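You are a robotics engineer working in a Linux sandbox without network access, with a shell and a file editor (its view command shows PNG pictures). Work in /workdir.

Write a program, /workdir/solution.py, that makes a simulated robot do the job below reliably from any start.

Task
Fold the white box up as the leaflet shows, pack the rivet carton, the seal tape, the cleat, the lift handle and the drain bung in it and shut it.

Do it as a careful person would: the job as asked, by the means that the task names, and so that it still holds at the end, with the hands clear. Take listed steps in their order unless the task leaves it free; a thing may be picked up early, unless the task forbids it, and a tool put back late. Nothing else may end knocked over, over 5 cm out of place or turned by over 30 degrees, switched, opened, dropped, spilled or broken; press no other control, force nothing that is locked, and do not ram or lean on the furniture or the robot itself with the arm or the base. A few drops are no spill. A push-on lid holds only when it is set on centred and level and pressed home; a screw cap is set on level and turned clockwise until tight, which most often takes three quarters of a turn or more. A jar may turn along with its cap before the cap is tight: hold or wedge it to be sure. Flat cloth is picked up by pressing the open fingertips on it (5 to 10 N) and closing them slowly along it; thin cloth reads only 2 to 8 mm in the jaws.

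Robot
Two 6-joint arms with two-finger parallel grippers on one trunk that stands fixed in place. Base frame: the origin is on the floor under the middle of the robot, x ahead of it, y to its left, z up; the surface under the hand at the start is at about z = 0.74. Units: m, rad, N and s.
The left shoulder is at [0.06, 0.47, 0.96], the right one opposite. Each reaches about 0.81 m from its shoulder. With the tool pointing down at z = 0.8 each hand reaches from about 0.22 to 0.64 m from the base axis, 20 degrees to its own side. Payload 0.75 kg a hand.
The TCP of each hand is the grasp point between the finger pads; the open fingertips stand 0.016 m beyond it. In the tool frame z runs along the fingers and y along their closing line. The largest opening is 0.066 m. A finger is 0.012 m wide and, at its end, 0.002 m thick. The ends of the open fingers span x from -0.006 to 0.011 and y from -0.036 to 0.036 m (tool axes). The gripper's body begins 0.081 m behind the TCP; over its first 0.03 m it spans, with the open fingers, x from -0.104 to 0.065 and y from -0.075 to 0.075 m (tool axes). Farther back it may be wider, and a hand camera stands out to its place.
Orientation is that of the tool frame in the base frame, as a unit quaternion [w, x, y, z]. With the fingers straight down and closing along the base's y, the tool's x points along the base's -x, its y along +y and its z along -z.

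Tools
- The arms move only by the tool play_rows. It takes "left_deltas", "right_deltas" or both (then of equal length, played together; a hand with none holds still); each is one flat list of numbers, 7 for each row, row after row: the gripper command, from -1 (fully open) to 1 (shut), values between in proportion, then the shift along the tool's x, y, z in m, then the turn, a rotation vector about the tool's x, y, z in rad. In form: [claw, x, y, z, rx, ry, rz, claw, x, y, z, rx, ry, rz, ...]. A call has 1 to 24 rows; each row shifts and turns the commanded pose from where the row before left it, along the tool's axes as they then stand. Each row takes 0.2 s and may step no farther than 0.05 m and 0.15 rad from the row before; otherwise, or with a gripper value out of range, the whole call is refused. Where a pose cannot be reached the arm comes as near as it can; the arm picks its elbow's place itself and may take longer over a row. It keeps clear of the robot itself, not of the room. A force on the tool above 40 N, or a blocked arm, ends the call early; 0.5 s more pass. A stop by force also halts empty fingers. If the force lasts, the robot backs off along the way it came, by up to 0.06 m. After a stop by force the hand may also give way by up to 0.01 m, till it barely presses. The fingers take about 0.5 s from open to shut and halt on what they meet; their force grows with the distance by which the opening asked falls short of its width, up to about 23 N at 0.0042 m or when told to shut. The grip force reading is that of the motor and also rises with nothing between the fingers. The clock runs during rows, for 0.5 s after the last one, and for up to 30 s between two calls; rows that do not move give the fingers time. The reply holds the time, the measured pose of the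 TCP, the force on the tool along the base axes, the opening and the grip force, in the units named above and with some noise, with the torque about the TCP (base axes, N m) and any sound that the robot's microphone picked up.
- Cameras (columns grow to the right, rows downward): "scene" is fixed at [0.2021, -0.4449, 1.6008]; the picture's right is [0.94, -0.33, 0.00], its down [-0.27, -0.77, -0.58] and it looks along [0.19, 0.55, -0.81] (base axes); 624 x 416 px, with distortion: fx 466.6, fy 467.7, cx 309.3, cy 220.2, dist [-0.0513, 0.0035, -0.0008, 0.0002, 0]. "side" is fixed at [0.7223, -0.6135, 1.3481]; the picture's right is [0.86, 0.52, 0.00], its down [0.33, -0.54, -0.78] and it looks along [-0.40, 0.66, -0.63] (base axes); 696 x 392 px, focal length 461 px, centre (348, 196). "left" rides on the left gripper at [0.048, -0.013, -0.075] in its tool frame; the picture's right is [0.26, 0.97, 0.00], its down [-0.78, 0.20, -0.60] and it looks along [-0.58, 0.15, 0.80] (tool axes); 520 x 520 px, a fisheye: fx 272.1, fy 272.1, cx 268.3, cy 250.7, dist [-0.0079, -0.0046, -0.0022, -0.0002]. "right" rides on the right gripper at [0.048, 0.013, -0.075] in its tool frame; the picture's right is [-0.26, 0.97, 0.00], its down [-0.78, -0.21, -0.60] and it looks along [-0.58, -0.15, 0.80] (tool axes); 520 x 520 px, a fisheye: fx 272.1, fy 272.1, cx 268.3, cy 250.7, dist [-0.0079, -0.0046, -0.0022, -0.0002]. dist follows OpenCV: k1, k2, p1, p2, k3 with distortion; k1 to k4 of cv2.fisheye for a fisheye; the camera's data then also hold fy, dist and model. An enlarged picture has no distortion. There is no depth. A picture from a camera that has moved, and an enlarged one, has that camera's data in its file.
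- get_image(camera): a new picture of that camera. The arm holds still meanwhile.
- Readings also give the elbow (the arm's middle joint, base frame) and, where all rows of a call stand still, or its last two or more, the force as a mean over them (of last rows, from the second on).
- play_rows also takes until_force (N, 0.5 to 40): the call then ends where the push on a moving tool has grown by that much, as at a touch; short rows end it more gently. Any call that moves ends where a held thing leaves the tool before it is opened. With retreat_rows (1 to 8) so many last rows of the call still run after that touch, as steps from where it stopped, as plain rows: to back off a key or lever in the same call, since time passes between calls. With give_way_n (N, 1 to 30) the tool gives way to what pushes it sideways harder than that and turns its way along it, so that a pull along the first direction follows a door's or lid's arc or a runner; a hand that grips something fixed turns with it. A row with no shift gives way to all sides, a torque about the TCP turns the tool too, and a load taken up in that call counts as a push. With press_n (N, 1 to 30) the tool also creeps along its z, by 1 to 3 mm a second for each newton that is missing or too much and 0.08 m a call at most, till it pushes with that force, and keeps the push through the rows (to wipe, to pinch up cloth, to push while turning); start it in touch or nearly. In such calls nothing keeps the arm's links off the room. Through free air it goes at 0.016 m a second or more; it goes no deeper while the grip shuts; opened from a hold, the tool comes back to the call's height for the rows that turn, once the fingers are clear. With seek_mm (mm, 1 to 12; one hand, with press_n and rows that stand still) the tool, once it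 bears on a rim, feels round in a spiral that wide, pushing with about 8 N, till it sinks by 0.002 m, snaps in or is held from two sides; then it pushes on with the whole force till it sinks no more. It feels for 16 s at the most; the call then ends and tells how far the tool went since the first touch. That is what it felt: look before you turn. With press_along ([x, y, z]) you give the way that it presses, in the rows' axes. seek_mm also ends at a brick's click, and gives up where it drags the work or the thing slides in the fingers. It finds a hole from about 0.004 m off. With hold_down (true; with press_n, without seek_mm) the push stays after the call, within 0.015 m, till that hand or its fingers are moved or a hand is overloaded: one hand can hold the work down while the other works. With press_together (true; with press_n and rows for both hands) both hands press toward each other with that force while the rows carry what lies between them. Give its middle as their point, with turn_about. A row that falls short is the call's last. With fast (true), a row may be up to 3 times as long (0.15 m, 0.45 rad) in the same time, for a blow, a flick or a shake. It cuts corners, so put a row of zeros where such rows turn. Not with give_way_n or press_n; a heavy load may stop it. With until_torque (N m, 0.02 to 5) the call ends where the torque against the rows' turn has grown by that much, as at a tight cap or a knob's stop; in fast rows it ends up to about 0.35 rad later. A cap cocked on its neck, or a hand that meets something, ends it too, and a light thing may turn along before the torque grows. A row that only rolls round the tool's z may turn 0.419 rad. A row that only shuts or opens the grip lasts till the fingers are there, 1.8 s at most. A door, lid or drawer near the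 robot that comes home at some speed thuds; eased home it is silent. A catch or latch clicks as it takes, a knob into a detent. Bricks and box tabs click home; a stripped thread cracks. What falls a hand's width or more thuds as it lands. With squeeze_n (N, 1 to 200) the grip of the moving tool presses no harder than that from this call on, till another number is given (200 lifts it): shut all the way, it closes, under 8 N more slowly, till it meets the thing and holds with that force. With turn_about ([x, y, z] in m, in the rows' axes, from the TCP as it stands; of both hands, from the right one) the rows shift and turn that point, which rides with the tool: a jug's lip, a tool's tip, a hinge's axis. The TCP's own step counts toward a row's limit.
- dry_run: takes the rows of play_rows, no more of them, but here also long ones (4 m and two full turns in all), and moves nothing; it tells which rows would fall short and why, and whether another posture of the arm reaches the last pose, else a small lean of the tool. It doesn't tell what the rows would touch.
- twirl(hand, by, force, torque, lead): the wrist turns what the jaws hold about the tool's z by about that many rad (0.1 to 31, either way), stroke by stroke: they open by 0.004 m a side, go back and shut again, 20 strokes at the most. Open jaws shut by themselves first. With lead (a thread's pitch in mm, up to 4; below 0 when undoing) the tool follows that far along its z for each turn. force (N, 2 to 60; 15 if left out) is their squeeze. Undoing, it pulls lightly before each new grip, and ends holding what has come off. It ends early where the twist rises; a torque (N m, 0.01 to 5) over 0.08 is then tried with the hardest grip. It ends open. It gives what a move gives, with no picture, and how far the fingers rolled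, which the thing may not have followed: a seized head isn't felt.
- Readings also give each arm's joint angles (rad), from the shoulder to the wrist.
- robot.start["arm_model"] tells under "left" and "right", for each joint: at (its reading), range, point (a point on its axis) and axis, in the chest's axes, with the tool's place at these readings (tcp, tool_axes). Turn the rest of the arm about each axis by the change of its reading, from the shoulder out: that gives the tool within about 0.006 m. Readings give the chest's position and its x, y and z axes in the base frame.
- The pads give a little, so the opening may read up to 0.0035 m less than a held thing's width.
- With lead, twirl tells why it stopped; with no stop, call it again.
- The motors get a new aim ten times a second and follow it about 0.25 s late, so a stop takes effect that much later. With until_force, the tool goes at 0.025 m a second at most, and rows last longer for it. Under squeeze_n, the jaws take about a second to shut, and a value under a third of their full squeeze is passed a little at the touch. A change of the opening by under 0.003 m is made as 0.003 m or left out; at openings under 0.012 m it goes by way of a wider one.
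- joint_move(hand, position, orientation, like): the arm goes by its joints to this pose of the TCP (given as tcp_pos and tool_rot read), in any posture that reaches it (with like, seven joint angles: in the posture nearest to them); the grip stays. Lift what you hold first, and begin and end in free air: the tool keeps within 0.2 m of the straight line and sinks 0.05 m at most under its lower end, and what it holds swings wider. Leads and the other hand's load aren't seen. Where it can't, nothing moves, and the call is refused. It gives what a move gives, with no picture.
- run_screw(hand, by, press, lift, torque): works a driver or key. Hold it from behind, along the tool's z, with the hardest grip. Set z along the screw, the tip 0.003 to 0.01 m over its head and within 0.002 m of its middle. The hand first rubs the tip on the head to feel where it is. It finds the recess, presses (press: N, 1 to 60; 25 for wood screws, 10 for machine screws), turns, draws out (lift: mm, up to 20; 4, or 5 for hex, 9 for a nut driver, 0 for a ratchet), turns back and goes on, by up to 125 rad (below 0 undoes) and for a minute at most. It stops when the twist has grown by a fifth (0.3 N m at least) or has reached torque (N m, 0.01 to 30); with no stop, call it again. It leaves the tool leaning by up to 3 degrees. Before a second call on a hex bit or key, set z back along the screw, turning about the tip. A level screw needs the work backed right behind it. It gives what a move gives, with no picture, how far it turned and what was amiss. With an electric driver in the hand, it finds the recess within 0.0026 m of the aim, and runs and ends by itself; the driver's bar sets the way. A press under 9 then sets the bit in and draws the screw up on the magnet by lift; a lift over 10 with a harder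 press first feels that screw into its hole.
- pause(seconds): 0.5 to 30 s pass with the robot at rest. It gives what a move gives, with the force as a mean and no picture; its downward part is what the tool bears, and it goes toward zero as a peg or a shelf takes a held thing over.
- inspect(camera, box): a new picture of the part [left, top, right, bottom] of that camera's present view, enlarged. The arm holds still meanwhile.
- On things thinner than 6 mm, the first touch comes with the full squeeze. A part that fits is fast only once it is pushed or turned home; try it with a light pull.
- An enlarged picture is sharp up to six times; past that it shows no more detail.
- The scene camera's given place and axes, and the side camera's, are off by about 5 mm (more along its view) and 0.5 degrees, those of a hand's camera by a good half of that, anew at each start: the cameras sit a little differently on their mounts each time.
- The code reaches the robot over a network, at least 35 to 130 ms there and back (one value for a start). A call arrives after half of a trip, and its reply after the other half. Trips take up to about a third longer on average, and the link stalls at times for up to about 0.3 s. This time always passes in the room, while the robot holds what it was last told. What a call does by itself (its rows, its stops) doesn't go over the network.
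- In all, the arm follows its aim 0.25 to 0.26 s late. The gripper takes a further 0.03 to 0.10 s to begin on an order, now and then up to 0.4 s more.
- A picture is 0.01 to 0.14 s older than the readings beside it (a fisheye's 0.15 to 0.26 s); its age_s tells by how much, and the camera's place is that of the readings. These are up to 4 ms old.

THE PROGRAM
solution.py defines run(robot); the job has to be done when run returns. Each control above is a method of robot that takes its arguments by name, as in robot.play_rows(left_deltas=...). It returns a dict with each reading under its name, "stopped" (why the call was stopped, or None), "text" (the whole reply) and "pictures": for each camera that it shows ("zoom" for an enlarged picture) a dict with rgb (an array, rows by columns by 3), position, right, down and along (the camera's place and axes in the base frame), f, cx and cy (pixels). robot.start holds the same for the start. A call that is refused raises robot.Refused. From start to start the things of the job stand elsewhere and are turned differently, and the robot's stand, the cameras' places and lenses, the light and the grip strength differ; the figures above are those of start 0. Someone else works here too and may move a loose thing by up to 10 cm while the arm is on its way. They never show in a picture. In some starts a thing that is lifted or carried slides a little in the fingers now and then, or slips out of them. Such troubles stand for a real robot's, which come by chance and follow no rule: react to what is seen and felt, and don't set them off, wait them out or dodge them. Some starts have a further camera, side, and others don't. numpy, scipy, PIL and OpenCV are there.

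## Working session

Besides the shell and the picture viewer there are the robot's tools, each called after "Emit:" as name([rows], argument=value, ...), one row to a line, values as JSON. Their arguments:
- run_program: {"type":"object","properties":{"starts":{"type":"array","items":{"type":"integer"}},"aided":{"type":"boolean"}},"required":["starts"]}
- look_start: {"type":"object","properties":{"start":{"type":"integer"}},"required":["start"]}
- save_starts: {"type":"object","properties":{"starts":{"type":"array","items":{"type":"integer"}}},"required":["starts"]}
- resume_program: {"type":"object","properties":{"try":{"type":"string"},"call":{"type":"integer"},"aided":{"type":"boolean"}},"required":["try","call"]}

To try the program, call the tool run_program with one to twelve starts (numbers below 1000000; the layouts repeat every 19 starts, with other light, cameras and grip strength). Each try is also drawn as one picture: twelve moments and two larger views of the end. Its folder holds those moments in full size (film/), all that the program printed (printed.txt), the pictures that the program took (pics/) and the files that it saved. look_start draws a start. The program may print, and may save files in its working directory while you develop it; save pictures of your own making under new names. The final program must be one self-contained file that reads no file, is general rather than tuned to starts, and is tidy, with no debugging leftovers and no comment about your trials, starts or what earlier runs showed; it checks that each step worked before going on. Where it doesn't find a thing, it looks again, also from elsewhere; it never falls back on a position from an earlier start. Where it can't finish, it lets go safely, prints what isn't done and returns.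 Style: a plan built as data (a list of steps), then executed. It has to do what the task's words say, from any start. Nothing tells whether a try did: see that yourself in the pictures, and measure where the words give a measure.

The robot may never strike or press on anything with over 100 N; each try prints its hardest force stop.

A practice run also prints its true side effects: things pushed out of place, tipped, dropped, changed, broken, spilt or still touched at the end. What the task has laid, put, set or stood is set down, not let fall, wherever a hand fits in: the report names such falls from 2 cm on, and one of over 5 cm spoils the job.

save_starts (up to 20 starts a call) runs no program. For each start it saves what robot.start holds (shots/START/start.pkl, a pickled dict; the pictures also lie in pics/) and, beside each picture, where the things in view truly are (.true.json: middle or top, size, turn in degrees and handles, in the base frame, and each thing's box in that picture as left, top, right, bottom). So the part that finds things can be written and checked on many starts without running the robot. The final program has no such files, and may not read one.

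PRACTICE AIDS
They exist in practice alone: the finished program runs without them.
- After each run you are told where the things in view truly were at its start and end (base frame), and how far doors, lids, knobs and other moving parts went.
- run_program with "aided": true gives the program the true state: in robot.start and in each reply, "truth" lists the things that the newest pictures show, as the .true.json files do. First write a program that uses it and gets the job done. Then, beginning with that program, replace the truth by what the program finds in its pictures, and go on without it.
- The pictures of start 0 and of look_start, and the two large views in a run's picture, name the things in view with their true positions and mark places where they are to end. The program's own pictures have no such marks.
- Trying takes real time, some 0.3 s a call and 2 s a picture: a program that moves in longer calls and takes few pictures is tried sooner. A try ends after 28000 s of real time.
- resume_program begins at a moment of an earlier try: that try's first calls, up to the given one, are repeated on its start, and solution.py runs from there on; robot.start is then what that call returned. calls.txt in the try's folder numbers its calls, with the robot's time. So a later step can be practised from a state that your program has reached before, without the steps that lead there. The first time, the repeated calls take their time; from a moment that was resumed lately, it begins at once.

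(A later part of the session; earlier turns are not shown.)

```bash
cd /workdir && python3 - <<'E'
exec(open('dev/ed.py').read())
put('moves','''
def ear_pinch(box, s, gap=48, clear=0, overlap=6, force=5):
    """The jaws across a flat front ear from corner to corner; the inner finger is so far clear of its corner and past it."""
    across = np.array([0.91 * s, 0.414, 0])
    place = [105.2 * s, -133.5, 0 if force else 1] + (gap / 2 - clear) * across + (overlap - 6) * s * np.cross(UP, across)
    return at(box, place, -UP, 90 + 24.4 * s, gap, -force * UP)


def ear_roll(box, s, angles):
    return [swung(box, SIDES[s], ear_pinch(box, s), a).but(gap=0.04) for a in angles]


def swung(box, name, goal, degrees):
    """The goal carried round a panel's crease."""
    _, points, axes = box.frames()
    pivot, turn = points[INDEX[name]], rotm(axes[INDEX[name]] * np.radians(degrees))
    return goal.but(p=pivot + turn @ (goal.p - pivot), r=turn @ goal.r)


def front_pins(box):
    """Ways for the right hand to hold the blank down by its flat front."""
    return [pin(box, -10, -100, 38, 80, 16), pin(box, -50, -165, 38, 85, 14), pin(box, 70, -165, 32, 80, 14, 0, 90)]
''')
put('job','''
    def fold_side(self, s):
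        name = SIDES[s]

        def paths(box):
            yield {"left": [side_push(box, s, 19, 10), side_push(box, s, 150)], "right": front_pins(box)[0]}
            if box[name] < 12:
                yield {"left": [ear_pinch(box, s, 60, 3, -7, 0)] + ear_roll(box, s, (25, 48))}

        if self.box[name] < 82:
            self.make_room(paths)
            if self.box[name] < 12:
                self.start_side(s)
            self.raise_side(s)
        require(self.box[name] > 80, "the side does not stay up")

    def start_side(self, s):
        """Pinch the side's front ear by its corners and roll it up, so that the side stays off the table."""
        rig, name = self.rig, SIDES[s]
        self.park("right")
        self.go("left", ear_pinch(self.box, s, 60, 3, -7, 0), 0.014)
        self.watch("left")
        rig.move(speed=0.03, left=ear_pinch(self.box, s, 60, 3, -7, 0))
        rig.settle("left", 0.001)
        rig.move(speed=0.03, left=ear_pinch(self.box, s, 60, 3, 6, 0))
        rig.move(speed=0.03, rest=1, left=ear_pinch(self.box, s, 54, 3))
        rig.move(rest=2, left=ear_roll(self.box, s, [0]))
        show(f"pinch {rig.reply['left_gripper_force']}", "left"), peek(r=0, cams=["left"])
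        require(rig.gap("left") > 0.0425, "the ear was not pinched")
        self.box.t[:2, 3] += (rig.tip("left")[:3, 3] - ear_pinch(self.box, s).p)[:2]
        rig.move(speed=0.06, left=ear_roll(self.box, s, (8, 18, 28, 38, 48)), rest=5)
        show("roll", "left"), peek(r=0, cams=["left"])
        rig.move(speed=0.06, left=ear_roll(self.box, s, (38, 28)) + [ear_roll(self.box, s, [22])[0].but(gap=0.058)], rest=1)
        self.box[name] = 20
        self.go("left", side_push(self.box, s, 20, 12), 0.05)
        self.watch("left", shift=0.025, loose={name: (0, 40)})
        require(self.box[name] > 12, "the side did not come off the table")
''')
E
sed -i 's/^for s in map(int,sys.argv\[1:\]):/UNTIL=int(os.environ.get("U",99))\nfor s in map(int,sys.argv[1:]):/' dev/dry.py; sed -i 's/cut -c1-620/cut -c1-${W:-330}/' dev/dryall.sh
python3 dev/mk.py all; U=3 W=200 bash dev/dryall.sh
```

```text
0 1 1 2 cpu 2
1 2 cpu 1
2 1 1 1 2 cpu 2
3 1 2 cpu 1
4 1 1 1 2 cpu 2
5 1 1 2 cpu 2
6 1 1 1 2 cpu 3
7 1 2 cpu 2
8 1 1 1 2 cpu 3
9 1 1 1 1 2:-43>-6@385,253,6['-3 R joints@0', '-4 L deck@0'] 2:-4>-2@385,253,6['-3 R joints@0', '-4 L deck@0'] [-4 L deck fold_side>start_side] [-3 R joints fold_side>raise_side>hold>press] cpu 2
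10 1 2 cpu 1
11 1 1 2 cpu 2
12 1 1 2 cpu 2
13 1 1 2 cpu 2
14 1 2 cpu 2
15 1 1 2 cpu 2
16 1 1 1 2 cpu 2
17 1 2 cpu 2
18 1 2 cpu 1
```

```bash
cd /workdir && python3 dev/mk.py x1 056_start9 98
```

```text
(no output)
```

Emit:
resume_program(try="056_start9", call=98, aided=true)

```text
start 9: the program ran to its end; ended at 259 s after 95 calls; force stops 0; side effects: kit box roll is still touched; picture: runs/064_start9/film.png
truly, at the start (base frame, m): white box middle [0.275, 0.279, 0.741], turned -27.0 degrees; rivet carton middle [0.364, -0.12, 0.75], turned 20.0 degrees; white box inside top [0.276, 0.28, 0.743], turned -27.0 degrees; seal tape middle [0.525, -0.033, 0.749], turned 166.0 degrees; cleat middle [0.623, 0.074, 0.749], turned -3.0 degrees; lift handle middle [0.476, 0.068, 0.75], turned 15.0 degrees; drain bung middle [0.353, 0.027, 0.75], turned 4.0 degrees; lamp rocker middle [0.32, -0.18, 0.759], turned -87.0 degrees; white box right front ear middle [0.342, 0.13, 0.741], turned to -0.0 degrees (shut 90.0, open 0.0); lamp rocker middle [0.32, -0.236, 0.759], turned -94.0 degrees; voltmeter middle [0.405, -0.195, 0.754], turned -86.0 degrees; white box inner wall middle [0.205, 0.139, 0.741], turned to -0.0 degrees (shut 90.0, open 0.0); white box wall top middle [0.217, 0.163, 0.741], turned to -0.0 degrees (shut 90.0, open 0.0); white box front wall middle [0.23, 0.188, 0.741], turned to -0.0 degrees (shut 90.0, open 0.0); cube relay middle [0.48, -0.205, 0.758], turned -85.0 degrees; lamp rocker middle [0.32, -0.292, 0.759], turned -88.0 degrees
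truly, at the end (base frame, m): white box middle [0.267, 0.212, 0.742], turned 24.0 degrees; rivet carton middle [0.364, -0.12, 0.75], turned 20.0 degrees; white box inside top [0.266, 0.214, 0.743], turned 24.0 degrees; seal tape middle [0.525, -0.033, 0.749], turned 166.0 degrees; cleat middle [0.623, 0.074, 0.749], turned -3.0 degrees; lift handle middle [0.476, 0.068, 0.75], turned 15.0 degrees; drain bung middle [0.353, 0.027, 0.75], turned 4.0 degrees; white box right front ear middle [0.423, 0.169, 0.742], turned to 0.0 degrees (shut 90.0, open 0.0); white box wall top middle [0.319, 0.094, 0.742], turned to -0.0 degrees (shut 90.0, open 0.0); white box inner wall middle [0.329, 0.069, 0.742], turned to 0.0 degrees (shut 90.0, open 0.0); white box front wall middle [0.307, 0.119, 0.742], turned to -0.0 degrees (shut 90.0, open 0.0); white box right side middle [0.382, 0.263, 0.742], turned to -0.0 degrees (shut 90.0, open 0.0); white box right back ear middle [0.342, 0.355, 0.742], turned to 0.1 degrees (shut 90.0, open 0.0); white box left front ear middle [0.192, 0.068, 0.742], turned to 0.0 degrees (shut 90.0, open 0.0); white box back wall middle [0.226, 0.305, 0.742], turned to -0.0 degrees (shut 90.0, open 0.0); white box left side middle [0.151, 0.162, 0.742], turned to 0.0 degrees (shut 90.0, open 0.0)
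truly, parts that move: white box right front ear turns from 90 (shut) to 0 (open) degrees: -0 at the start, -0 to -0 on the way, 0 at the end; white box inner wall turns from 90 (shut) to 0 (open) degrees: -0 at the start, -0 to 0.1 on the way, 0 at the end; white box wall top turns from 90 (shut) to 0 (open) degrees: -0 at the start, -0.1 to -0 on the way, -0 at the end; white box front wall turns from 90 (shut) to 0 (open) degrees: -0 at the start, -0 to -0 on the way, -0 at the end; white box right side turns from 90 (shut) to 0 (open) degrees: 0 at the start, 0 to 0 on the way, -0 at the end; white box right back ear turns from 90 (shut) to 0 (open) degrees: 0 at the start, 0 to 0.1 on the way, 0.1 at the end; white box left front ear turns from 90 (shut) to 0 (open) degrees: 0 at the start, 0 to 0 on the way, 0 at the end; white box back wall turns from 90 (shut) to 0 (open) degrees: -0 at the start, -0 to -0 on the way, -0 at the end
```

```bash
cd /workdir && cat $(ls -d runs/* | tail -1)/out.txt | cut -c1-160
```

```text
    place -11 > 6 [310. 260.  -2.] ['7 right joints@0', '17 left joints@0']
    seen 111 894/947 off[5 3]-0
    place -9 > 6 [310. 260.  -2.] ['7 right joints@0', '17 left joints@0']
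    seen 122 874/942 off[5 3]0
    place -7 > 6 [310. 260.  -2.] ['7 right joints@0', '17 left joints@0']
    seen 133 960/1016 off[5 2]1
    place -4 > 6 [310. 260.  -2.] ['7 right joints@0', '17 left joints@0']
    seen 144 963/1026 off[4 2]1
    place -2 > 6 [310. 260.  -2.] ['7 right joints@0', '17 left joints@0']
    seen 155 990/1032 off[5 2]-0
    place -2 > 6 [310. 260.  -2.] ['7 right joints@0', '17 left joints@0']
    seen 167 980/1033 off[4 2]1
    place -2 > 6 [310. 260.  -2.] ['7 right joints@0', '17 left joints@0']
    seen 180 990/1039 off[5 3]1
    seen 185 892/925 off[6 3]1
192 pinch 0.4 | l [ 129.6 -120.3    0.8] e[2.5 3.3 0.8] F[ 4.5 -2.3  0.2] g39.9
    pic 193 off[-36 -55]29
  File "solution.py", line 1601, in fold_side
    self.start_side(s)
  File "solution.py", line 1617, in start_side
    require(rig.gap("left") > 0.0425, "the ear was not pinched")
  File "solution.py", line 909, in require
    raise Trouble(otherwise)
<run_path>.Trouble: the ear was not pinched

== snap 193 end t=258.8
```

```bash
cd /workdir && python3 dev/poses.py 98 193 064_start9 | cut -c1-120 | tail -22; D=runs/064_start9 Q=1 bash dev/o.sh 3 400 184 185 193; tail -12 runs/064_start9/calls.txt | cut -c1-150
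```

```text
/064_start9 108:309,269,-6 119:310,271,-5 130:311,267,-4 177:313,266,-4 193:267,212,24
runs/064_start9
182 251.1 s play_rows
183 251.2 s inspect
184 251.3 s get_image
185 251.3 s inspect
186 252.8 s play_rows
187 253.5 s play_rows
188 254.3 s play_rows
189 255.1 s play_rows
190 256.2 s play_rows
191 257.2 s play_rows
192 258.8 s play_rows
193 258.8 s get_image
```

View /workdir/pics/a.png

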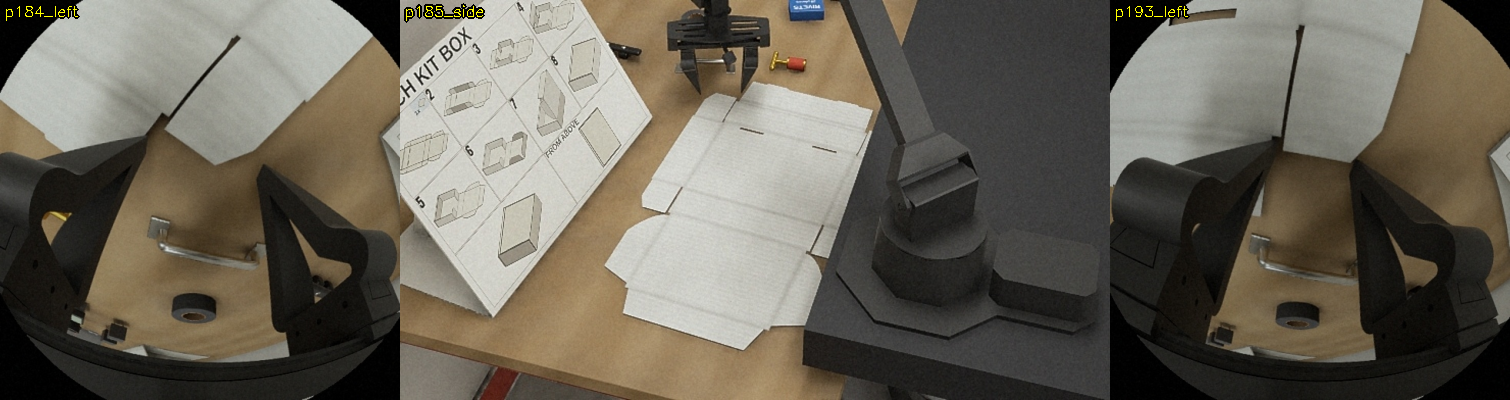

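```bash
cd /workdir && python3 - <<'E'
exec(open('dev/ed.py').read())
put('moves','''
def ear_pinch(box, s, u=105.2, v=-132, gap=36, force=5):
    """The jaws across the end of a flat front ear, the inner finger at u, in the slit beside it."""
    return at(box, (s * (u + gap / 2), v, 0 if force else 1), -UP, 90, gap, -force * UP)


def ear_roll(box, s, angles, force=5):
    """The pinched ear turns its side up. The inner finger leans on the table, which adds to the squeeze."""
    return [swung(box, SIDES[s], ear_pinch(box, s), a).but(gap=0.028, push=rz(box.yaw) @ [-0.4 * s, 0, -1] * force)
            for a in angles]
''')
ed('job','[ear_pinch(box, s, 60, 3, -7, 0)]','[ear_pinch(box, s, 106, -144, 50, 0)]')
put('job','''
    def start_side(self, s):
        """Pinch the side's front ear by its edges and roll it up, so that the side stays off the table."""
        rig, name = self.rig, SIDES[s]
        self.park("right")
        self.go("left", ear_pinch(self.box, s, 106, -144, 50, 0), 0.014)
        self.watch("left")
        box = self.box
        rig.move(speed=0.03, left=[ear_pinch(box, s, u, -143, 50, 0) for u in (106, 102)])
        rig.settle("left", 0.001, (1, 0, 1))
        for force in (0, 5):
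            rig.move(speed=0.03, left=ear_pinch(box, s, 102, -129.5, 50, force))
        rig.move(rest=2, left=ear_pinch(box, s, 104, -130.5).but(gap=0.028))
        show(f"pinch {rig.reply['left_gripper_force']}", "left"), peek(r=0, cams=["left"])
        require(rig.gap("left") > 0.031, "the ear was not pinched")
        box.t[:2, 3] += (rig.tip("left")[:3, 3] - ear_pinch(box, s).p)[:2]
        rig.move(speed=0.06, rest=5, left=ear_roll(box, s, [5], 8) + ear_roll(box, s, (9, 18, 28, 38, 48), 20))
        show("roll", "left"), peek(r=0, cams=["left"])
        rig.move(speed=0.06, rest=1, left=ear_roll(box, s, [38], 12) + ear_roll(box, s, [28])
                 + [ear_roll(box, s, [22])[0].but(gap=0.048)])
        self.box[name] = 20
        self.go("left", side_push(self.box, s, 20, 20), 0.05)
        self.watch("left", shift=0.035, loose={name: (0, 40)})
        require(self.box[name] > 12, "the side did not come off the table")
''')
E
cat > dev/x1.py <<'E'
def experiment(j):
    j.start_side(1); j.raise_side(1); snap('far'); j.fold_side(-1)
E
python3 dev/mk.py x1 056_start9 98; cat > /tmp/q.py <<'E'
exec(open('/workdir/dev/load.py').read())
j,L=load('064_start9')
np.set_printoptions(precision=1,suppress=True)
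for n in range(134,156):
    e=L.get(n)
    if e and 'left_tcp_pos' in e.get('r',e):
        r=e.get('r',e); j.rig.reply=r
        print(n,[ (j.rig.tip(h)[:3,3]*1000, np.array(r[h+'_ft_force'])) for h in HANDS])
    elif n==134: print(e.keys())
E
python3 /tmp/q.py 2>&1 | sed 's/array//g' | cut -c1-200
```

```text
134 [(([386.7, 409.4, 757.9]), ([ 1.9, -0.9,  1.7])), (([304.1, 108.3, 825.3]), ([ 0. , -0.5, -3.6]))]
135 [(([386.8, 409.3, 757.8]), ([ 1.4, -0.3,  2.7])), (([300.6, 114. , 759.1]), ([0.1, 0.8, 2. ]))]
136 [(([386.8, 409.3, 757.8]), ([ 0.4, -0.1,  2.1])), (([292.6, 108.9, 754. ]), ([ 4.2,  9.9, -3. ]))]
137 [(([386.8, 409.3, 757.8]), ([ 0.1, -1. ,  2.2])), (([292. , 108.1, 753.9]), ([-0.8, -2.7, -1.5]))]
138 [(([384.8, 412.2, 746. ]), ([-7.9,  1.7, 17.5])), (([292.3, 107.8, 745.5]), ([1. , 0.3, 9.5]))]
139 [(([384.5, 411.2, 746.3]), ([3. , 1.8, 3.9])), (([293.6, 105.5, 745.8]), ([0. , 8.6, 3.2]))]
140 [(([387. , 411.2, 830.6]), ([-0.2,  0.1, -2.7])), (([289.1, 104.3, 826.9]), ([-0.7,  0.4, -3.1]))]
145 [(([388.2, 405.8, 758.5]), ([1.4, 0.1, 1.4])), (([289.1, 104.3, 827. ]), ([ 0.6,  0.6, -2.9]))]
146 [(([387.2, 408. , 756.6]), ([ 1.1, -1. ,  0.9])), (([289.1, 104.3, 827. ]), ([-1.1,  0.7, -2.5]))]
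147 [(([387.3, 408.2, 756.7]), ([-1.1, -0.4,  1.8])), (([289.9, 108.7, 761.8]), ([1.2, 1.2, 2. ]))]
148 [(([387.3, 408.2, 756.7]), ([ 0.8, -1.4,  1.8])), (([295.7, 108.5, 756.5]), ([-3.3, -8.4,  1.3]))]
149 [(([386.4, 410.6, 745.8]), ([-9.2,  1.2, 19.7])), (([296.2, 108.2, 745.6]), ([-1.7, -4.8,  8.9]))]
150 [(([385.7, 410.6, 746.4]), ([ 6.3, -0.4,  4.4])), (([296.5, 108.2, 745.7]), ([-6.5, -5.4,  9.9]))]
151 [(([388. , 414.6, 826.2]), ([-0.1, -0.7, -2.8])), (([295.7, 110.4, 820.1]), ([ 0. ,  0. , -3.2]))]
```

Emit:
resume_program(try="056_start9", call=98, aided=true)

```text
start 9: the program ran to its end; ended at 178 s after 22 calls; force stops 0; side effects: none; picture: runs/065_start9/film.png
truly, at the start (base frame, m): white box middle [0.275, 0.279, 0.741], turned -27.0 degrees; rivet carton middle [0.364, -0.12, 0.75], turned 20.0 degrees; white box inside top [0.276, 0.28, 0.743], turned -27.0 degrees; seal tape middle [0.525, -0.033, 0.749], turned 166.0 degrees; cleat middle [0.623, 0.074, 0.749], turned -3.0 degrees; lift handle middle [0.476, 0.068, 0.75], turned 15.0 degrees; drain bung middle [0.353, 0.027, 0.75], turned 4.0 degrees; lamp rocker middle [0.32, -0.18, 0.759], turned -87.0 degrees; white box right front ear middle [0.342, 0.13, 0.741], turned to -0.0 degrees (shut 90.0, open 0.0); lamp rocker middle [0.32, -0.236, 0.759], turned -94.0 degrees; voltmeter middle [0.405, -0.195, 0.754], turned -86.0 degrees; white box inner wall middle [0.205, 0.139, 0.741], turned to -0.0 degrees (shut 90.0, open 0.0); white box wall top middle [0.217, 0.163, 0.741], turned to -0.0 degrees (shut 90.0, open 0.0); white box front wall middle [0.23, 0.188, 0.741], turned to -0.0 degrees (shut 90.0, open 0.0); cube relay middle [0.48, -0.205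, 0.758], turned -85.0 degrees; lamp rocker middle [0.32, -0.292, 0.759], turned -88.0 degrees
truly, at the end (base frame, m): white box middle [0.278, 0.262, 0.742], turned 5.0 degrees; rivet carton middle [0.364, -0.12, 0.75], turned 20.0 degrees; white box inside top [0.278, 0.264, 0.743], turned 5.0 degrees; seal tape middle [0.525, -0.033, 0.749], turned 166.0 degrees; cleat middle [0.623, 0.074, 0.749], turned -3.0 degrees; lift handle middle [0.476, 0.068, 0.75], turned 15.0 degrees; drain bung middle [0.353, 0.027, 0.75], turned 4.0 degrees; white box right side middle [0.404, 0.273, 0.744], turned to 6.0 degrees (shut 90.0, open 0.0); white box right front ear middle [0.412, 0.171, 0.744], turned to 0.1 degrees (shut 90.0, open 0.0); white box right back ear middle [0.395, 0.373, 0.744], turned to 0.0 degrees (shut 90.0, open 0.0); white box front wall middle [0.287, 0.161, 0.742], turned to -0.4 degrees (shut 90.0, open 0.0); white box wall top middle [0.289, 0.134, 0.742], turned to -0.1 degrees (shut 90.0, open 0.0); white box back wall middle [0.27, 0.363, 0.742], turned to 0.1 degrees (shut 90.0, open 0.0); white box inner wall middle [0.291, 0.106, 0.742], turned to 0.5 degrees (shut 90.0, open 0.0); leaflet middle [0.635, 0.401, 0.873], turned -97.0 degrees; white box right lid wing middle [0.377, 0.472, 0.742], turned to 0.1 degrees (shut 90.0, open 0.0)
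truly, parts that move: white box right front ear turns from 90 (shut) to 0 (open) degrees: -0 at the start, -0 to 0.5 on the way, 0.1 at the end; white box inner wall turns from 90 (shut) to 0 (open) degrees: -0 at the start, -0 to 0.5 on the way, 0.5 at the end; white box wall top turns from 90 (shut) to 0 (open) degrees: -0 at the start, -0.3 to -0 on the way, -0.1 at the end; white box front wall turns from 90 (shut) to 0 (open) degrees: -0 at the start, -0.4 to -0 on the way, -0.4 at the end; white box right side turns from 90 (shut) to 0 (open) degrees: 0 at the start, 0 to 6 on the way, 6 at the end; white box right back ear turns from 90 (shut) to 0 (open) degrees: 0 at the start, 0 to 0 on the way, 0 at the end; white box left front ear turns from 90 (shut) to 0 (open) degrees: 0 at the start, 0 to 0 on the way, 0 at the end; white box back wall turns from 90 (shut) to 0 (open) degrees: -0 at the start, -0 to 0.1 on the way, 0.1 at the end
```

```bash
cd /workdir && cat $(ls -d runs/* | tail -1)/out.txt | cut -c1-160
```

```text
    seen 102 850/890 off[5 3]-0
110 pinch 25.1 | l [ 123.4 -129.1    1. ] e[1.4 1.4 1. ] F[ 6.2 -3.6  2.1] g33.3
    pic 111 off[-10  -9]8
  !! call 112 ['stopped in row 12 (left hand): the held thing left the tool; the commanded pose is now the measured one'] stopped in row 12 (left hand): the hel
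113 roll | l [ 108.6 -130.6   11.2] e[-8.6  1.4 -5.4] F[-7.2  8.3 32.8] g25.7
    pic 114 off[-24 -10]11 far=6
    seen 120 795/830 far~6 off[6 1]0 far=6
  File "solution.py", line 2089, in experiment
    j.start_side(1); j.raise_side(1); snap('far'); j.fold_side(-1)
  File "solution.py", line 1627, in start_side
    require(self.box[name] > 12, "the side did not come off the table")
  File "solution.py", line 909, in require
    raise Trouble(otherwise)
<run_path>.Trouble: the side did not come off the table

== snap 120 end t=177.5
```

```bash
cd /workdir && python3 - <<'E'
from PIL import Image
ims=[Image.open(f'/workdir/runs/065_start9/p{n:03d}_left.jpg').crop((130,90,390,290)).resize((650,500),Image.BICUBIC) for n in (111,114)]
W=Image.new('RGB',(650*2,500))
for i,m in enumerate(ims): W.paste(m,(650*i,0))
W.save('/workdir/pics/a.png')
E
cat > /tmp/q.py <<'E'
import pickle,glob,re
for d in sorted(glob.glob('/workdir/runs/0[3456]*')):
    try: t=open(d+'/out.txt').read(); L={e['n']:e for e in pickle.load(open(d+'/log.pkl','rb'))}
    except Exception: continue
    o=[]
    for m in re.finditer(r'(\d+) pinch.*?l \[(.*?)\].*?g([\d.]+)\n(?:.*\n){0,6}?\s+seen \d+ \S+ (far|near)~(-?\d+)',t):
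        e=L.get(int(m.group(1)))
        if e: r=e.get('r',e); o.append((r['left_gripper_force'],m.group(3),m.group(4),m.group(5)))
    if o: print(d[-11:],*o)
E
python3 /tmp/q.py | tr -d "'"
```

```text
/052_start0 (21.3, 35.1, far, 16) (21.3, 34.2, near, 21)
052_start13 (31.3, 34.3, far, 19) (25.5, 34.0, near, 20)
052_start14 (31.4, 34.8, far, 21) (32.1, 34.8, near, 21)
/052_start3 (16.8, 34.3, far, 17) (24.7, 35.1, near, 21)
/055_start1 (31.9, 35.1, far, 21) (31.5, 35.1, near, 21)
055_start11 (28.9, 33.6, far, 16) (29.3, 34.3, near, 21)
055_start14 (31.6, 34.8, far, 20) (31.7, 34.8, near, 21)
/055_start5 (21.1, 34.8, far, 4) (10.5, 33.0, far, 4) (16.8, 35.0, far, 5)
/055_start7 (25.7, 35.4, far, 21) (25.6, 35.2, near, 21)
/055_start9 (16.8, 34.3, far, -0) (19.2, 34.3, far, -0) (19.2, 34.3, far, 0)
/065_start9 (25.1, 33.3, far, 6)
```

View /workdir/pics/a.png

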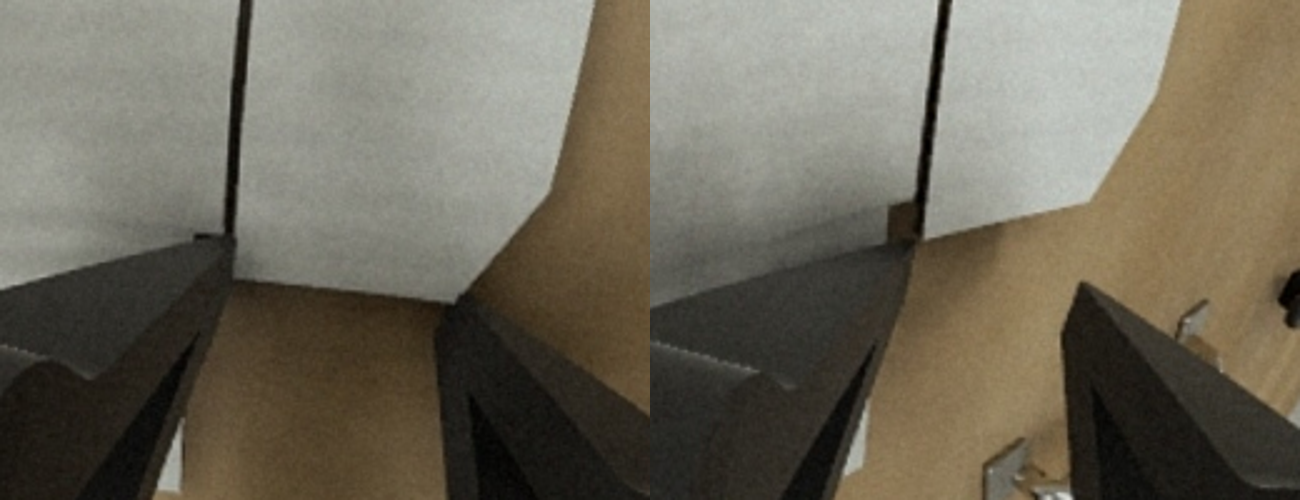

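```bash
cd /workdir && python3 dev/mk.py all; cat > /tmp/q.py <<'E'
exec(open('/workdir/dev/q0.py').read())
for n in ('far back ear','back','lid','far wing','top','inner'):
    i=INDEX[n]; print(n,(np.array(OUTLINES[i])*1000).round(1).tolist()[:8])
j=world(1); j.rig.ground.mark([])
for s,bs in ((-1,((.40,.17,0),(.39,.25,0.1))),(1,((.33,.19,0),(.33,.17,.2),(.34,.25,.1)))):
 for b in bs:
  b=j.box.put(*b); res=[]
  for u,v,tilt,head,(gap,c) in itertools.product((10,50,80,95),(-100,-135,-170),(22,30,38),(65,80,95),((0,180),(0,90),(0,270))):
    res.append((round(1000*j.rig.room(left=ear_roll(b,s,(0,25,42)),right=pin(b,-s*u,v,tilt,head,10,gap,c)),1),-s*u,v,tilt,head,c))
  print(s,b.t[:2,3],round(1000*j.rig.room(left=ear_roll(b,s,(0,25,42)))),sorted(res)[::-1][:7])
E
python3 /tmp/q.py | sed 's/np.float64//g'
```

```text
far back ear [[105.0, 73.0], [105.0, 129.6], [139.0, 129.6], [149.2, 109.6], [149.2, 73.0]]
back [[101.8, 76.5], [101.8, 125.6], [-101.8, 125.6], [-101.8, 76.5]]
lid [[96.5, 125.6], [96.5, 268.5], [-96.5, 268.5], [-96.5, 125.6]]
far wing [[96.5, 132.0], [104.5, 133.5], [113.5, 138.5], [122.0, 148.5], [130.0, 160.0], [138.5, 177.0], [138.5, 246.5], [96.5, 263.0]]
top [[99.2, -125.6], [99.2, -132.5], [-99.2, -132.5], [-99.2, -125.6]]
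inner [[99.2, -132.5], [95.8, -179.7], [73.5, -179.7], [71.5, -182.7], [40.5, -182.7], [38.5, -179.7], [-38.5, -179.7], [-40.5, -182.7]]
-1 [0.4  0.17] 2 [((1.7), 95, -135, 38, 80, 90), ((1.7), 95, -170, 38, 95, 90), ((1.7), 95, -170, 38, 80, 90), ((1.7), 95, -170, 30, 80, 90), ((1.7), 95, -170, 30, 65, 90), ((1.7), 95, -170, 22, 80, 90), ((1.7), 80, -170, 38, 95, 90)]
-1 [0.39 0.25] 12 [((-6.0), 95, -170, 38, 65, 180), ((-6.1), 95, -170, 38, 65, 90), ((-10.0), 80, -170, 38, 80, 270), ((-10.3), 80, -170, 38, 80, 90), ((-11.1), 80, -170, 38, 80, 180), ((-11.4), 80, -170, 30, 65, 90), ((-12.3), 50, -170, 38, 95, 270)]
1 [0.33 0.19] 6 [((-5.6), -80, -135, 22, 95, 270), ((-5.6), -80, -135, 22, 80, 270), ((-5.6), -80, -170, 22, 95, 270), ((-5.6), -80, -170, 22, 80, 270), ((-5.6), -95, -100, 22, 80, 270), ((-5.6), -95, -135, 22, 95, 270), ((-5.6), -95, -135, 22, 80, 270)]
1 [0.33 0.17] 2 [((1.6), -50, -170, 38, 80, 270), ((1.6), -80, -170, 38, 95, 270), ((0.9), -95, -170, 38, 80, 180), ((0.1), -95, -170, 38, 65, 90), ((-0.1), -80, -170, 22, 95, 270), ((-1.7), -80, -170, 38, 65, 90), ((-3.4), -80, -135, 38, 95, 270)]
1 [0.34 0.25] 14 [((-3.8), -95, -170, 38, 95, 180), ((-4.6), -80, -170, 22, 95, 270), ((-4.7), -50, -170, 38, 80, 270), ((-5.6), -80, -100, 22, 65, 270), ((-5.6), -80, -135, 22, 95, 270), ((-5.6), -80, -135, 22, 80, 270), ((-5.6), -80, -170, 22, 80, 270)]
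```

```bash
cd /workdir && python3 - <<'E'
exec(open('dev/ed.py').read())
put('moves','''
def ear_roll(box, s, angles, force=5):
    """The pinched ear turns its side up. The inner finger leans on the table, which adds to the squeeze."""
    return [swung(box, SIDES[s], ear_pinch(box, s), a).but(gap=0.028, push=rz(box.yaw) @ [-0.4 * s, 0, -1] * force)
            for a in angles]


def side_wedge(box, s, angle, clear=0, inward=0, upward=0):
    """The outer finger, slanted, reaches under a side that is barely off the table and carries its edge to angle."""
    u, up = polar(49.5, angle) - polar(49.5, max(box[SIDES[s]], 0))[1] * np.array([0.32, 1])
    return at(box, (s * (101.5 + u + clear), -62, up), lean(18, 90 + 90 * s), -90, 60, (-s * inward, 0, upward), 90 - 90 * s)
''')
ed('moves','u=105.2, v=-132, gap=36','u=105.2, v=-130.5, gap=36')
put('job','''
    def fold_side(self, s):
        if self.box[SIDES[s]] < 3:
            self.start_side(s)
        if self.box[SIDES[s]] < 14:
            self.wedge_side(s)
        if self.box[SIDES[s]] < 82:
            self.raise_side(s)

    def start_side(self, s):
        """Pinch the side's front ear by its edges and roll it up, so that the side stays off the table."""
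        rig, name = self.rig, SIDES[s]
        self.make_room(lambda box: [{"left": [ear_pinch(box, s, 106, -143, 50, 0)] + ear_roll(box, s, (25, 48))},
                                    side_hands(box, s)])
        self.park("right")
        self.go("left", ear_pinch(self.box, s, 106, -143, 50, 0), 0.014)
        self.watch("left")
        box = self.box
        rig.move(speed=0.03, left=[ear_pinch(box, s, u, -143, 50, 0) for u in (106, 102)])
        rig.settle("left", 0.001, (1, 0, 1))
        for force in (0, 5):
            rig.move(speed=0.03, left=ear_pinch(box, s, 102, -129.5, 50, force))
        rig.move(speed=0.06, rest=3, left=[ear_pinch(box, s, 104).but(gap=0.028)] * 2 + ear_roll(box, s, [5], 8)
                 + ear_roll(box, s, (12, 24, 36, 48), 17))
        show("roll", "left"), peek(r=0, cams=["left"])
        rig.move(speed=0.06, rest=1, left=ear_roll(box, s, [38], 10) + ear_roll(box, s, [28])
                 + [ear_roll(box, s, [22])[0].but(gap=0.048)])
        self.box[name] = 20
        self.go("left", side_push(self.box, s, 20, 20), 0.05)
        self.watch("left", shift=0.045, loose={name: (0, 40)})
        require(self.box[name] > 1, "the side did not come off the table")

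    def wedge_side(self, s):
        """Bend the side up far enough for an upright finger to push it."""
        rig, name, start = self.rig, SIDES[s], self.box[SIDES[s]]
        self.make_room(lambda box: [{"left": [side_wedge(box, s, start, 8), side_wedge(box, s, 50)], "right": front_pins(box)[0]}])
        box = self.box
        self.press(left=side_wedge(box, s, start, 8, 0, -2), right=front_pins(box)[0])
        rig.move(speed=0.03, rest=3, left=[side_wedge(box, s, start, 0, 9, -2)]
                 + [side_wedge(box, s, a, 0, 10, 4) for a in np.linspace(start, 52, 5)])
        show("wedge"), peek(r=0, cams=["left"])
        rig.move(left=[side_wedge(box, s, 25), side_wedge(box, s, 25, 25)])
        self.box[name] = 22
        self.lift("left")
        self.watch("left", shift=0.025, loose={name: (0, 40)})
        require(self.box[name] > 12, "the side did not bend up")

    def raise_side(self, s):
        """Push the side over, well past upright, so that it springs back to upright."""
        rig, name, start = self.rig, SIDES[s], min(self.box[SIDES[s]], 80)
        self.make_room(lambda box: [side_hands(box, s)])
        self.go("left", side_push(self.box, s, start, 12), 0.04)
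        self.hold(front_pins(self.box)[0])
        rig.move(speed=0.07, left=[side_push(self.box, s, start, 12)]
                 + [side_push(self.box, s, a) for a in np.linspace(start, 155, 10)])
        for angle in range(159, 176, 4):
            u, _, z = self.local("left")
            if np.degrees(np.arctan2(z - 3.3, abs(u) - 68.5)) < 147:
                rig.move(rest=2, left=side_push(self.box, s, angle))
        rig.wait(2)
        show("over", "left"), peek()
        rig.move(speed=0.08, left=[side_push(self.box, s, a, 4) for a in (125, 105, 86)] + [side_push(self.box, s, 70, 10)])
        self.box[name] = 87
        self.lift("left", by=0.07)
        self.watch("left", loose={name: (10, 120), ear_name(s, -1): (-50, 10), ear_name(s, 1): (-50, 10)})
        require(self.box[name] > 80, "the side does not stay up")
''')
put('moves','''
def front_pins(box):
    """Ways for the right hand to hold the blank down by its flat front."""
    return [pin(box, -10, -100, 38, 80, 16), pin(box, -50, -165, 38, 85, 14), pin(box, 70, -165, 32, 80, 14, 0, 90)]


def side_hands(box, s):
    """Where the hands go while a side is pushed over."""
    return {"left": [side_push(box, s, 19, 10), side_push(box, s, 150)], "right": front_pins(box)[0]}
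''')
ed('job','''        for _ in range(7):
            step = difference''','''        for attempt in range(7):
            step = difference''','self.slide(way, length)','self.slide(way, length, 5 + 1.5 * attempt)','def slide(self, way, length):','def slide(self, way, length, force):','{h: 3.5 * unit(','{h: force * unit(','shift=0.015 + 0.55 * length','shift=0.025 + 0.55 * length')
E
cat > dev/x1.py <<'E'
def experiment(j):
    j.fold_side(1); snap('far'); j.fold_side(-1)
E
python3 dev/mk.py x1 056_start9 98
```

```text
(no output)
```

Emit:
resume_program(try="056_start9", call=98, aided=true)

```text
start 9: the program ran to its end; ended at 334 s after 126 calls; force stops 0; side effects: kit box front is still touched; picture: runs/066_start9/film.png
truly, at the start (base frame, m): white box middle [0.275, 0.279, 0.741], turned -27.0 degrees; rivet carton middle [0.364, -0.12, 0.75], turned 20.0 degrees; white box inside top [0.276, 0.28, 0.743], turned -27.0 degrees; seal tape middle [0.525, -0.033, 0.749], turned 166.0 degrees; cleat middle [0.623, 0.074, 0.749], turned -3.0 degrees; lift handle middle [0.476, 0.068, 0.75], turned 15.0 degrees; drain bung middle [0.353, 0.027, 0.75], turned 4.0 degrees; lamp rocker middle [0.32, -0.18, 0.759], turned -87.0 degrees; white box right front ear middle [0.342, 0.13, 0.741], turned to -0.0 degrees (shut 90.0, open 0.0); lamp rocker middle [0.32, -0.236, 0.759], turned -94.0 degrees; voltmeter middle [0.405, -0.195, 0.754], turned -86.0 degrees; white box inner wall middle [0.205, 0.139, 0.741], turned to -0.0 degrees (shut 90.0, open 0.0); white box wall top middle [0.217, 0.163, 0.741], turned to -0.0 degrees (shut 90.0, open 0.0); white box front wall middle [0.23, 0.188, 0.741], turned to -0.0 degrees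 (shut 90.0, open 0.0); cube relay middle [0.48, -0.205, 0.758], turned -85.0 degrees; lamp rocker middle [0.32, -0.292, 0.759], turned -88.0 degrees
truly, at the end (base frame, m): white box middle [0.407, 0.244, 0.742], turned 0.0 degrees; rivet carton middle [0.364, -0.12, 0.75], turned 20.0 degrees; white box inside top [0.407, 0.246, 0.743], turned 0.0 degrees; seal tape middle [0.525, -0.033, 0.749], turned 166.0 degrees; cleat middle [0.623, 0.074, 0.749], turned -3.0 degrees; lift handle middle [0.478, 0.063, 0.75], turned 18.0 degrees; drain bung middle [0.353, 0.027, 0.75], turned 4.0 degrees; white box front wall middle [0.407, 0.143, 0.741], turned to -0.0 degrees (shut 90.0, open 0.0); white box wall top middle [0.407, 0.115, 0.741], turned to 0.2 degrees (shut 90.0, open 0.0); white box inner wall middle [0.407, 0.088, 0.742], turned to 0.0 degrees (shut 90.0, open 0.0); white box left front ear middle [0.296, 0.143, 0.766], turned to -18.6 degrees (shut 90.0, open 0.0); white box left side middle [0.305, 0.244, 0.766], turned to 87.6 degrees (shut 90.0, open 0.0); white box right front ear middle [0.515, 0.142, 0.766], turned to -9.5 degrees (shut 90.0, open 0.0); white box left back ear middle [0.296, 0.344, 0.766], turned to -18.8 degrees (shut 90.0, open 0.0); white box right side middle [0.511, 0.244, 0.766], turned to 86.1 degrees (shut 90.0, open 0.0); white box back wall middle [0.407, 0.346, 0.742], turned to 0.0 degrees (shut 90.0, open 0.0)
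truly, parts that move: white box right front ear turns from 90 (shut) to 0 (open) degrees: -0 at the start, -26.5 to -0 on the way, -9.5 at the end; white box inner wall turns from 90 (shut) to 0 (open) degrees: -0 at the start, -0 to 0.1 on the way, 0 at the end; white box wall top turns from 90 (shut) to 0 (open) degrees: -0 at the start, -0.1 to 0.2 on the way, 0.2 at the end; white box front wall turns from 90 (shut) to 0 (open) degrees: -0 at the start, -0 to 0.1 on the way, -0 at the end; white box right side turns from 90 (shut) to 0 (open) degrees: 0 at the start, 0 to 147.7 on the way, 86.1 at the end; white box right back ear turns from 90 (shut) to 0 (open) degrees: 0 at the start, -26.9 to 0 on the way, -9.8 at the end; white box left front ear turns from 90 (shut) to 0 (open) degrees: 0 at the start, -43.7 to 0.4 on the way, -18.6 at the end; white box back wall turns from 90 (shut) to 0 (open) degrees: -0 at the start, -0 to -0 on the way, 0 at the end
```

```bash
cd /workdir && cat $(ls -d runs/* | tail -1)/out.txt | cut -c1-160
```

```text
    place -11 > 6 [310. 260.  -2.] ['11 left things@0', '7 right joints@0']
    seen 111 888/948 off[4 3]0
    place -7 > 6 [310. 260.  -2.] ['11 left things@0', '7 right joints@0']
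    seen 124 969/1034 off[4 2]-0
    place -5 > 6 [310. 260.  -2.] ['11 left things@0', '7 right joints@0']
    seen 136 951/1017 off[4 2]0
    place -4 > 6 [310. 260.  -2.] ['11 left things@0', '7 right joints@0']
    seen 145 974/1038 off[5 2]0
    place 0 > 6 [310. 260.  -2.] ['11 left things@0', '7 right joints@0']
    seen 150 872/914 off[5 2]0
157 roll | l [ 112.8 -128.9   13.8] e[-4.3  1.6 -2.8] F[-3.   6.4 28.3] g33.2
    pic 158 off[-19 -10]9 far=44
    seen 164 829/871 far~18 off[6 1]-0 far=19
175 over | l [ 46.6 -14.1  17.8] e[14.8 -4.1 11.3] F[ 4.4  1.3 18.7] g60.2
    pic 176 off[6 3]1 far=148 fbe=-27 ffe=-26
    seen 181 673/720 far~86 ffe~-8 fbe~-10 off[6 1]0 far=86 fbe=-10 ffe=-10
== snap 181 far t=263.9
    place -42 > -5 [380. 253.   6.] ['0 left deck@0', '-4 right joints@0']
    seen 191 1164/1247 off[6 1]-0
    place -3 > -1 [381. 250.   6.] ['1 left deck@0', '-3 right joints@0']
    seen 196 1029/1110 off[5 1]-0
201 roll | l [-112.1 -134.    14.5] e[ 5.  -3.5 -2.2] F[-10.    7.5  26.6] g33.5
    pic 202 off[ 25 -10]-6 near=45
    seen 208 962/1073 near~20 off[5 1]0 near=20
    place -1 > 1 [401. 243.  -0.] ['-1 right joints@0']
  ?? call 213 (-1, 'right joints', 0) fold_side>raise_side>hold>press
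  ?? call 214 (-1, 'the other arm', 6) fold_side>raise_side
218 over | l [-42.1 -11.1  16.5] e[-5.3 -1.1  5.4] F[-11.6   6.6  23.1] g60.9
    pic 219 off[6 1]0 nbe=-44 near=153 nfe=-44
  ?? call 220 (-1, 'the other arm', 1) fold_side>raise_side
    seen 224 960/1080 near~87 nfe~-18 nbe~-22 off[5 1]0 nbe=-19 near=88 nfe=-19
== snap 224 end t=333.3
```

```bash
cd /workdir && cat > dev/x1.py <<'E'
def experiment(j):
    j.fold_side(1)
E
python3 dev/mk.py x1 065_start9 120; cat > dev/tips.py <<'E'
import sys
exec(open('/workdir/dev/load.py').read())
j,L=load(sys.argv[1])
np.set_printoptions(precision=0,suppress=True)
for n in map(int,sys.argv[2:]):
    e=L.get(n); r=e.get('r',e)
    if 'left_tcp_pos' in r:
        j.rig.reply=r; print(n,*[f"{j.rig.tip(h)[:3,3]*1000} F{np.array(r[h+'_ft_force'])}" for h in HANDS])
E
python3 dev/poses.py 98 150 066_start9; python3 dev/tips.py 066_start9 105 106 118 119 130 131 139 140
```

```text
/066_start9 108:309,268,-5 133:311,267,-5
105 [385. 410. 746.] F[-7.  4. 17.] [355. 104. 746.] F[-4. -9. 12.]
106 [384. 409. 746.] F[5. 2. 6.] [366. 107. 747.] F[-7. -6. 10.]
118 [387. 409. 746.] F[-8.  2. 16.] [292. 110. 746.] F[ 0. -2.  9.]
119 [382. 408. 747.] F[6. 2. 5.] [294. 109. 746.] F[-6. -2.  9.]
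130 [387. 410. 746.] F[-9.  3. 14.] [291. 108. 746.] F[-1. -2. 15.]
131 [387. 410. 746.] F[6. 2. 6.] [292. 108. 746.] F[-3.  5. 12.]
139 [387. 410. 746.] F[-10.   2.  21.] [291. 110. 745.] F[-2. -3. 12.]
140 [382. 409. 746.] F[8. 0. 5.] [297. 106. 746.] F[-4.  4.  9.]
```

Emit:
resume_program(try="065_start9", call=120, aided=true)

```text
start 9: the program ran to its end; ended at 240 s after 40 calls; force stops 0; side effects: kit box front is still touched; picture: runs/067_start9/film.png
truly, at the start (base frame, m): white box middle [0.275, 0.279, 0.741], turned -27.0 degrees; rivet carton middle [0.364, -0.12, 0.75], turned 20.0 degrees; white box inside top [0.276, 0.28, 0.743], turned -27.0 degrees; seal tape middle [0.525, -0.033, 0.749], turned 166.0 degrees; cleat middle [0.623, 0.074, 0.749], turned -3.0 degrees; lift handle middle [0.476, 0.068, 0.75], turned 15.0 degrees; drain bung middle [0.353, 0.027, 0.75], turned 4.0 degrees; lamp rocker middle [0.32, -0.18, 0.759], turned -87.0 degrees; white box right front ear middle [0.342, 0.13, 0.741], turned to -0.0 degrees (shut 90.0, open 0.0); lamp rocker middle [0.32, -0.236, 0.759], turned -94.0 degrees; voltmeter middle [0.405, -0.195, 0.754], turned -86.0 degrees; white box inner wall middle [0.205, 0.139, 0.741], turned to -0.0 degrees (shut 90.0, open 0.0); white box wall top middle [0.217, 0.163, 0.741], turned to -0.0 degrees (shut 90.0, open 0.0); white box front wall middle [0.23, 0.188, 0.741], turned to -0.0 degrees (shut 90.0, open 0.0); cube relay middle [0.48, -0.205, 0.758], turned -85.0 degrees; lamp rocker middle [0.32, -0.292, 0.759], turned -88.0 degrees
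truly, at the end (base frame, m): white box middle [0.289, 0.264, 0.742], turned 5.0 degrees; rivet carton middle [0.364, -0.12, 0.75], turned 20.0 degrees; white box inside top [0.289, 0.266, 0.743], turned 5.0 degrees; seal tape middle [0.525, -0.033, 0.749], turned 166.0 degrees; cleat middle [0.623, 0.074, 0.749], turned -3.0 degrees; lift handle middle [0.476, 0.068, 0.75], turned 15.0 degrees; drain bung middle [0.353, 0.027, 0.75], turned 4.0 degrees; white box front wall middle [0.297, 0.164, 0.741], turned to -0.0 degrees (shut 90.0, open 0.0); white box wall top middle [0.3, 0.136, 0.741], turned to 0.2 degrees (shut 90.0, open 0.0); white box inner wall middle [0.302, 0.108, 0.742], turned to 0.1 degrees (shut 90.0, open 0.0); white box right side middle [0.391, 0.273, 0.766], turned to 86.1 degrees (shut 90.0, open 0.0); white box left front ear middle [0.172, 0.151, 0.742], turned to 0.8 degrees (shut 90.0, open 0.0); white box right front ear middle [0.405, 0.172, 0.766], turned to -9.2 degrees (shut 90.0, open 0.0); white box right back ear middle [0.387, 0.374, 0.766], turned to -9.3 degrees (shut 90.0, open 0.0); white box left side middle [0.163, 0.254, 0.742], turned to 0.1 degrees (shut 90.0, open 0.0); white box back wall middle [0.28, 0.365, 0.742], turned to -0.0 degrees (shut 90.0, open 0.0)
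truly, parts that move: white box right front ear turns from 90 (shut) to 0 (open) degrees: -0 at the start, -25.7 to 0.5 on the way, -9.2 at the end; white box inner wall turns from 90 (shut) to 0 (open) degrees: -0 at the start, -0 to 0.5 on the way, 0.1 at the end; white box wall top turns from 90 (shut) to 0 (open) degrees: -0 at the start, -0.3 to 0.2 on the way, 0.2 at the end; white box front wall turns from 90 (shut) to 0 (open) degrees: -0 at the start, -0.4 to -0 on the way, -0 at the end; white box right side turns from 90 (shut) to 0 (open) degrees: 0 at the start, 0 to 147.4 on the way, 86.1 at the end; white box right back ear turns from 90 (shut) to 0 (open) degrees: 0 at the start, -26.1 to 0 on the way, -9.3 at the end; white box left front ear turns from 90 (shut) to 0 (open) degrees: 0 at the start, 0 to 0.8 on the way, 0.8 at the end; white box back wall turns from 90 (shut) to 0 (open) degrees: -0 at the start, -0 to 0.1 on the way, -0 at the end
```

```bash
cd /workdir && cat $(ls -d runs/* | tail -1)/out.txt | cut -c1-160
```

```text
    place -8 > 6 [285. 260.   6.] ['7 right joints@0']
    seen 133 771/844 off[6 2]-0 far=6
140 wedge | l [ 98.7 -57.7  47.7] e[-3.1  4.3  4.4] F[ 9.6 -2.2 -1.9] g60.4 | r [ -11.6 -105.     6.9] e[-1.6 -5.   0.5] F[-0.5 -1.1 17.9] g50.0
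    pic 141 off[4 2]1 far=56
    seen 146 882/971 far~26 off[6 1]0 far=26
154 over | l [ 47.5 -13.1  17.7] e[15.8 -3.1 11.2] F[ 5.   2.4 18.6] g60.4
    pic 155 off[6 1]0 far=147 fbe=-26 ffe=-26
    seen 160 738/792 far~85 ffe~-9 fbe~-10 off[6 1]0 far=86 fbe=-9 ffe=-9
== snap 160 end t=240.0
```

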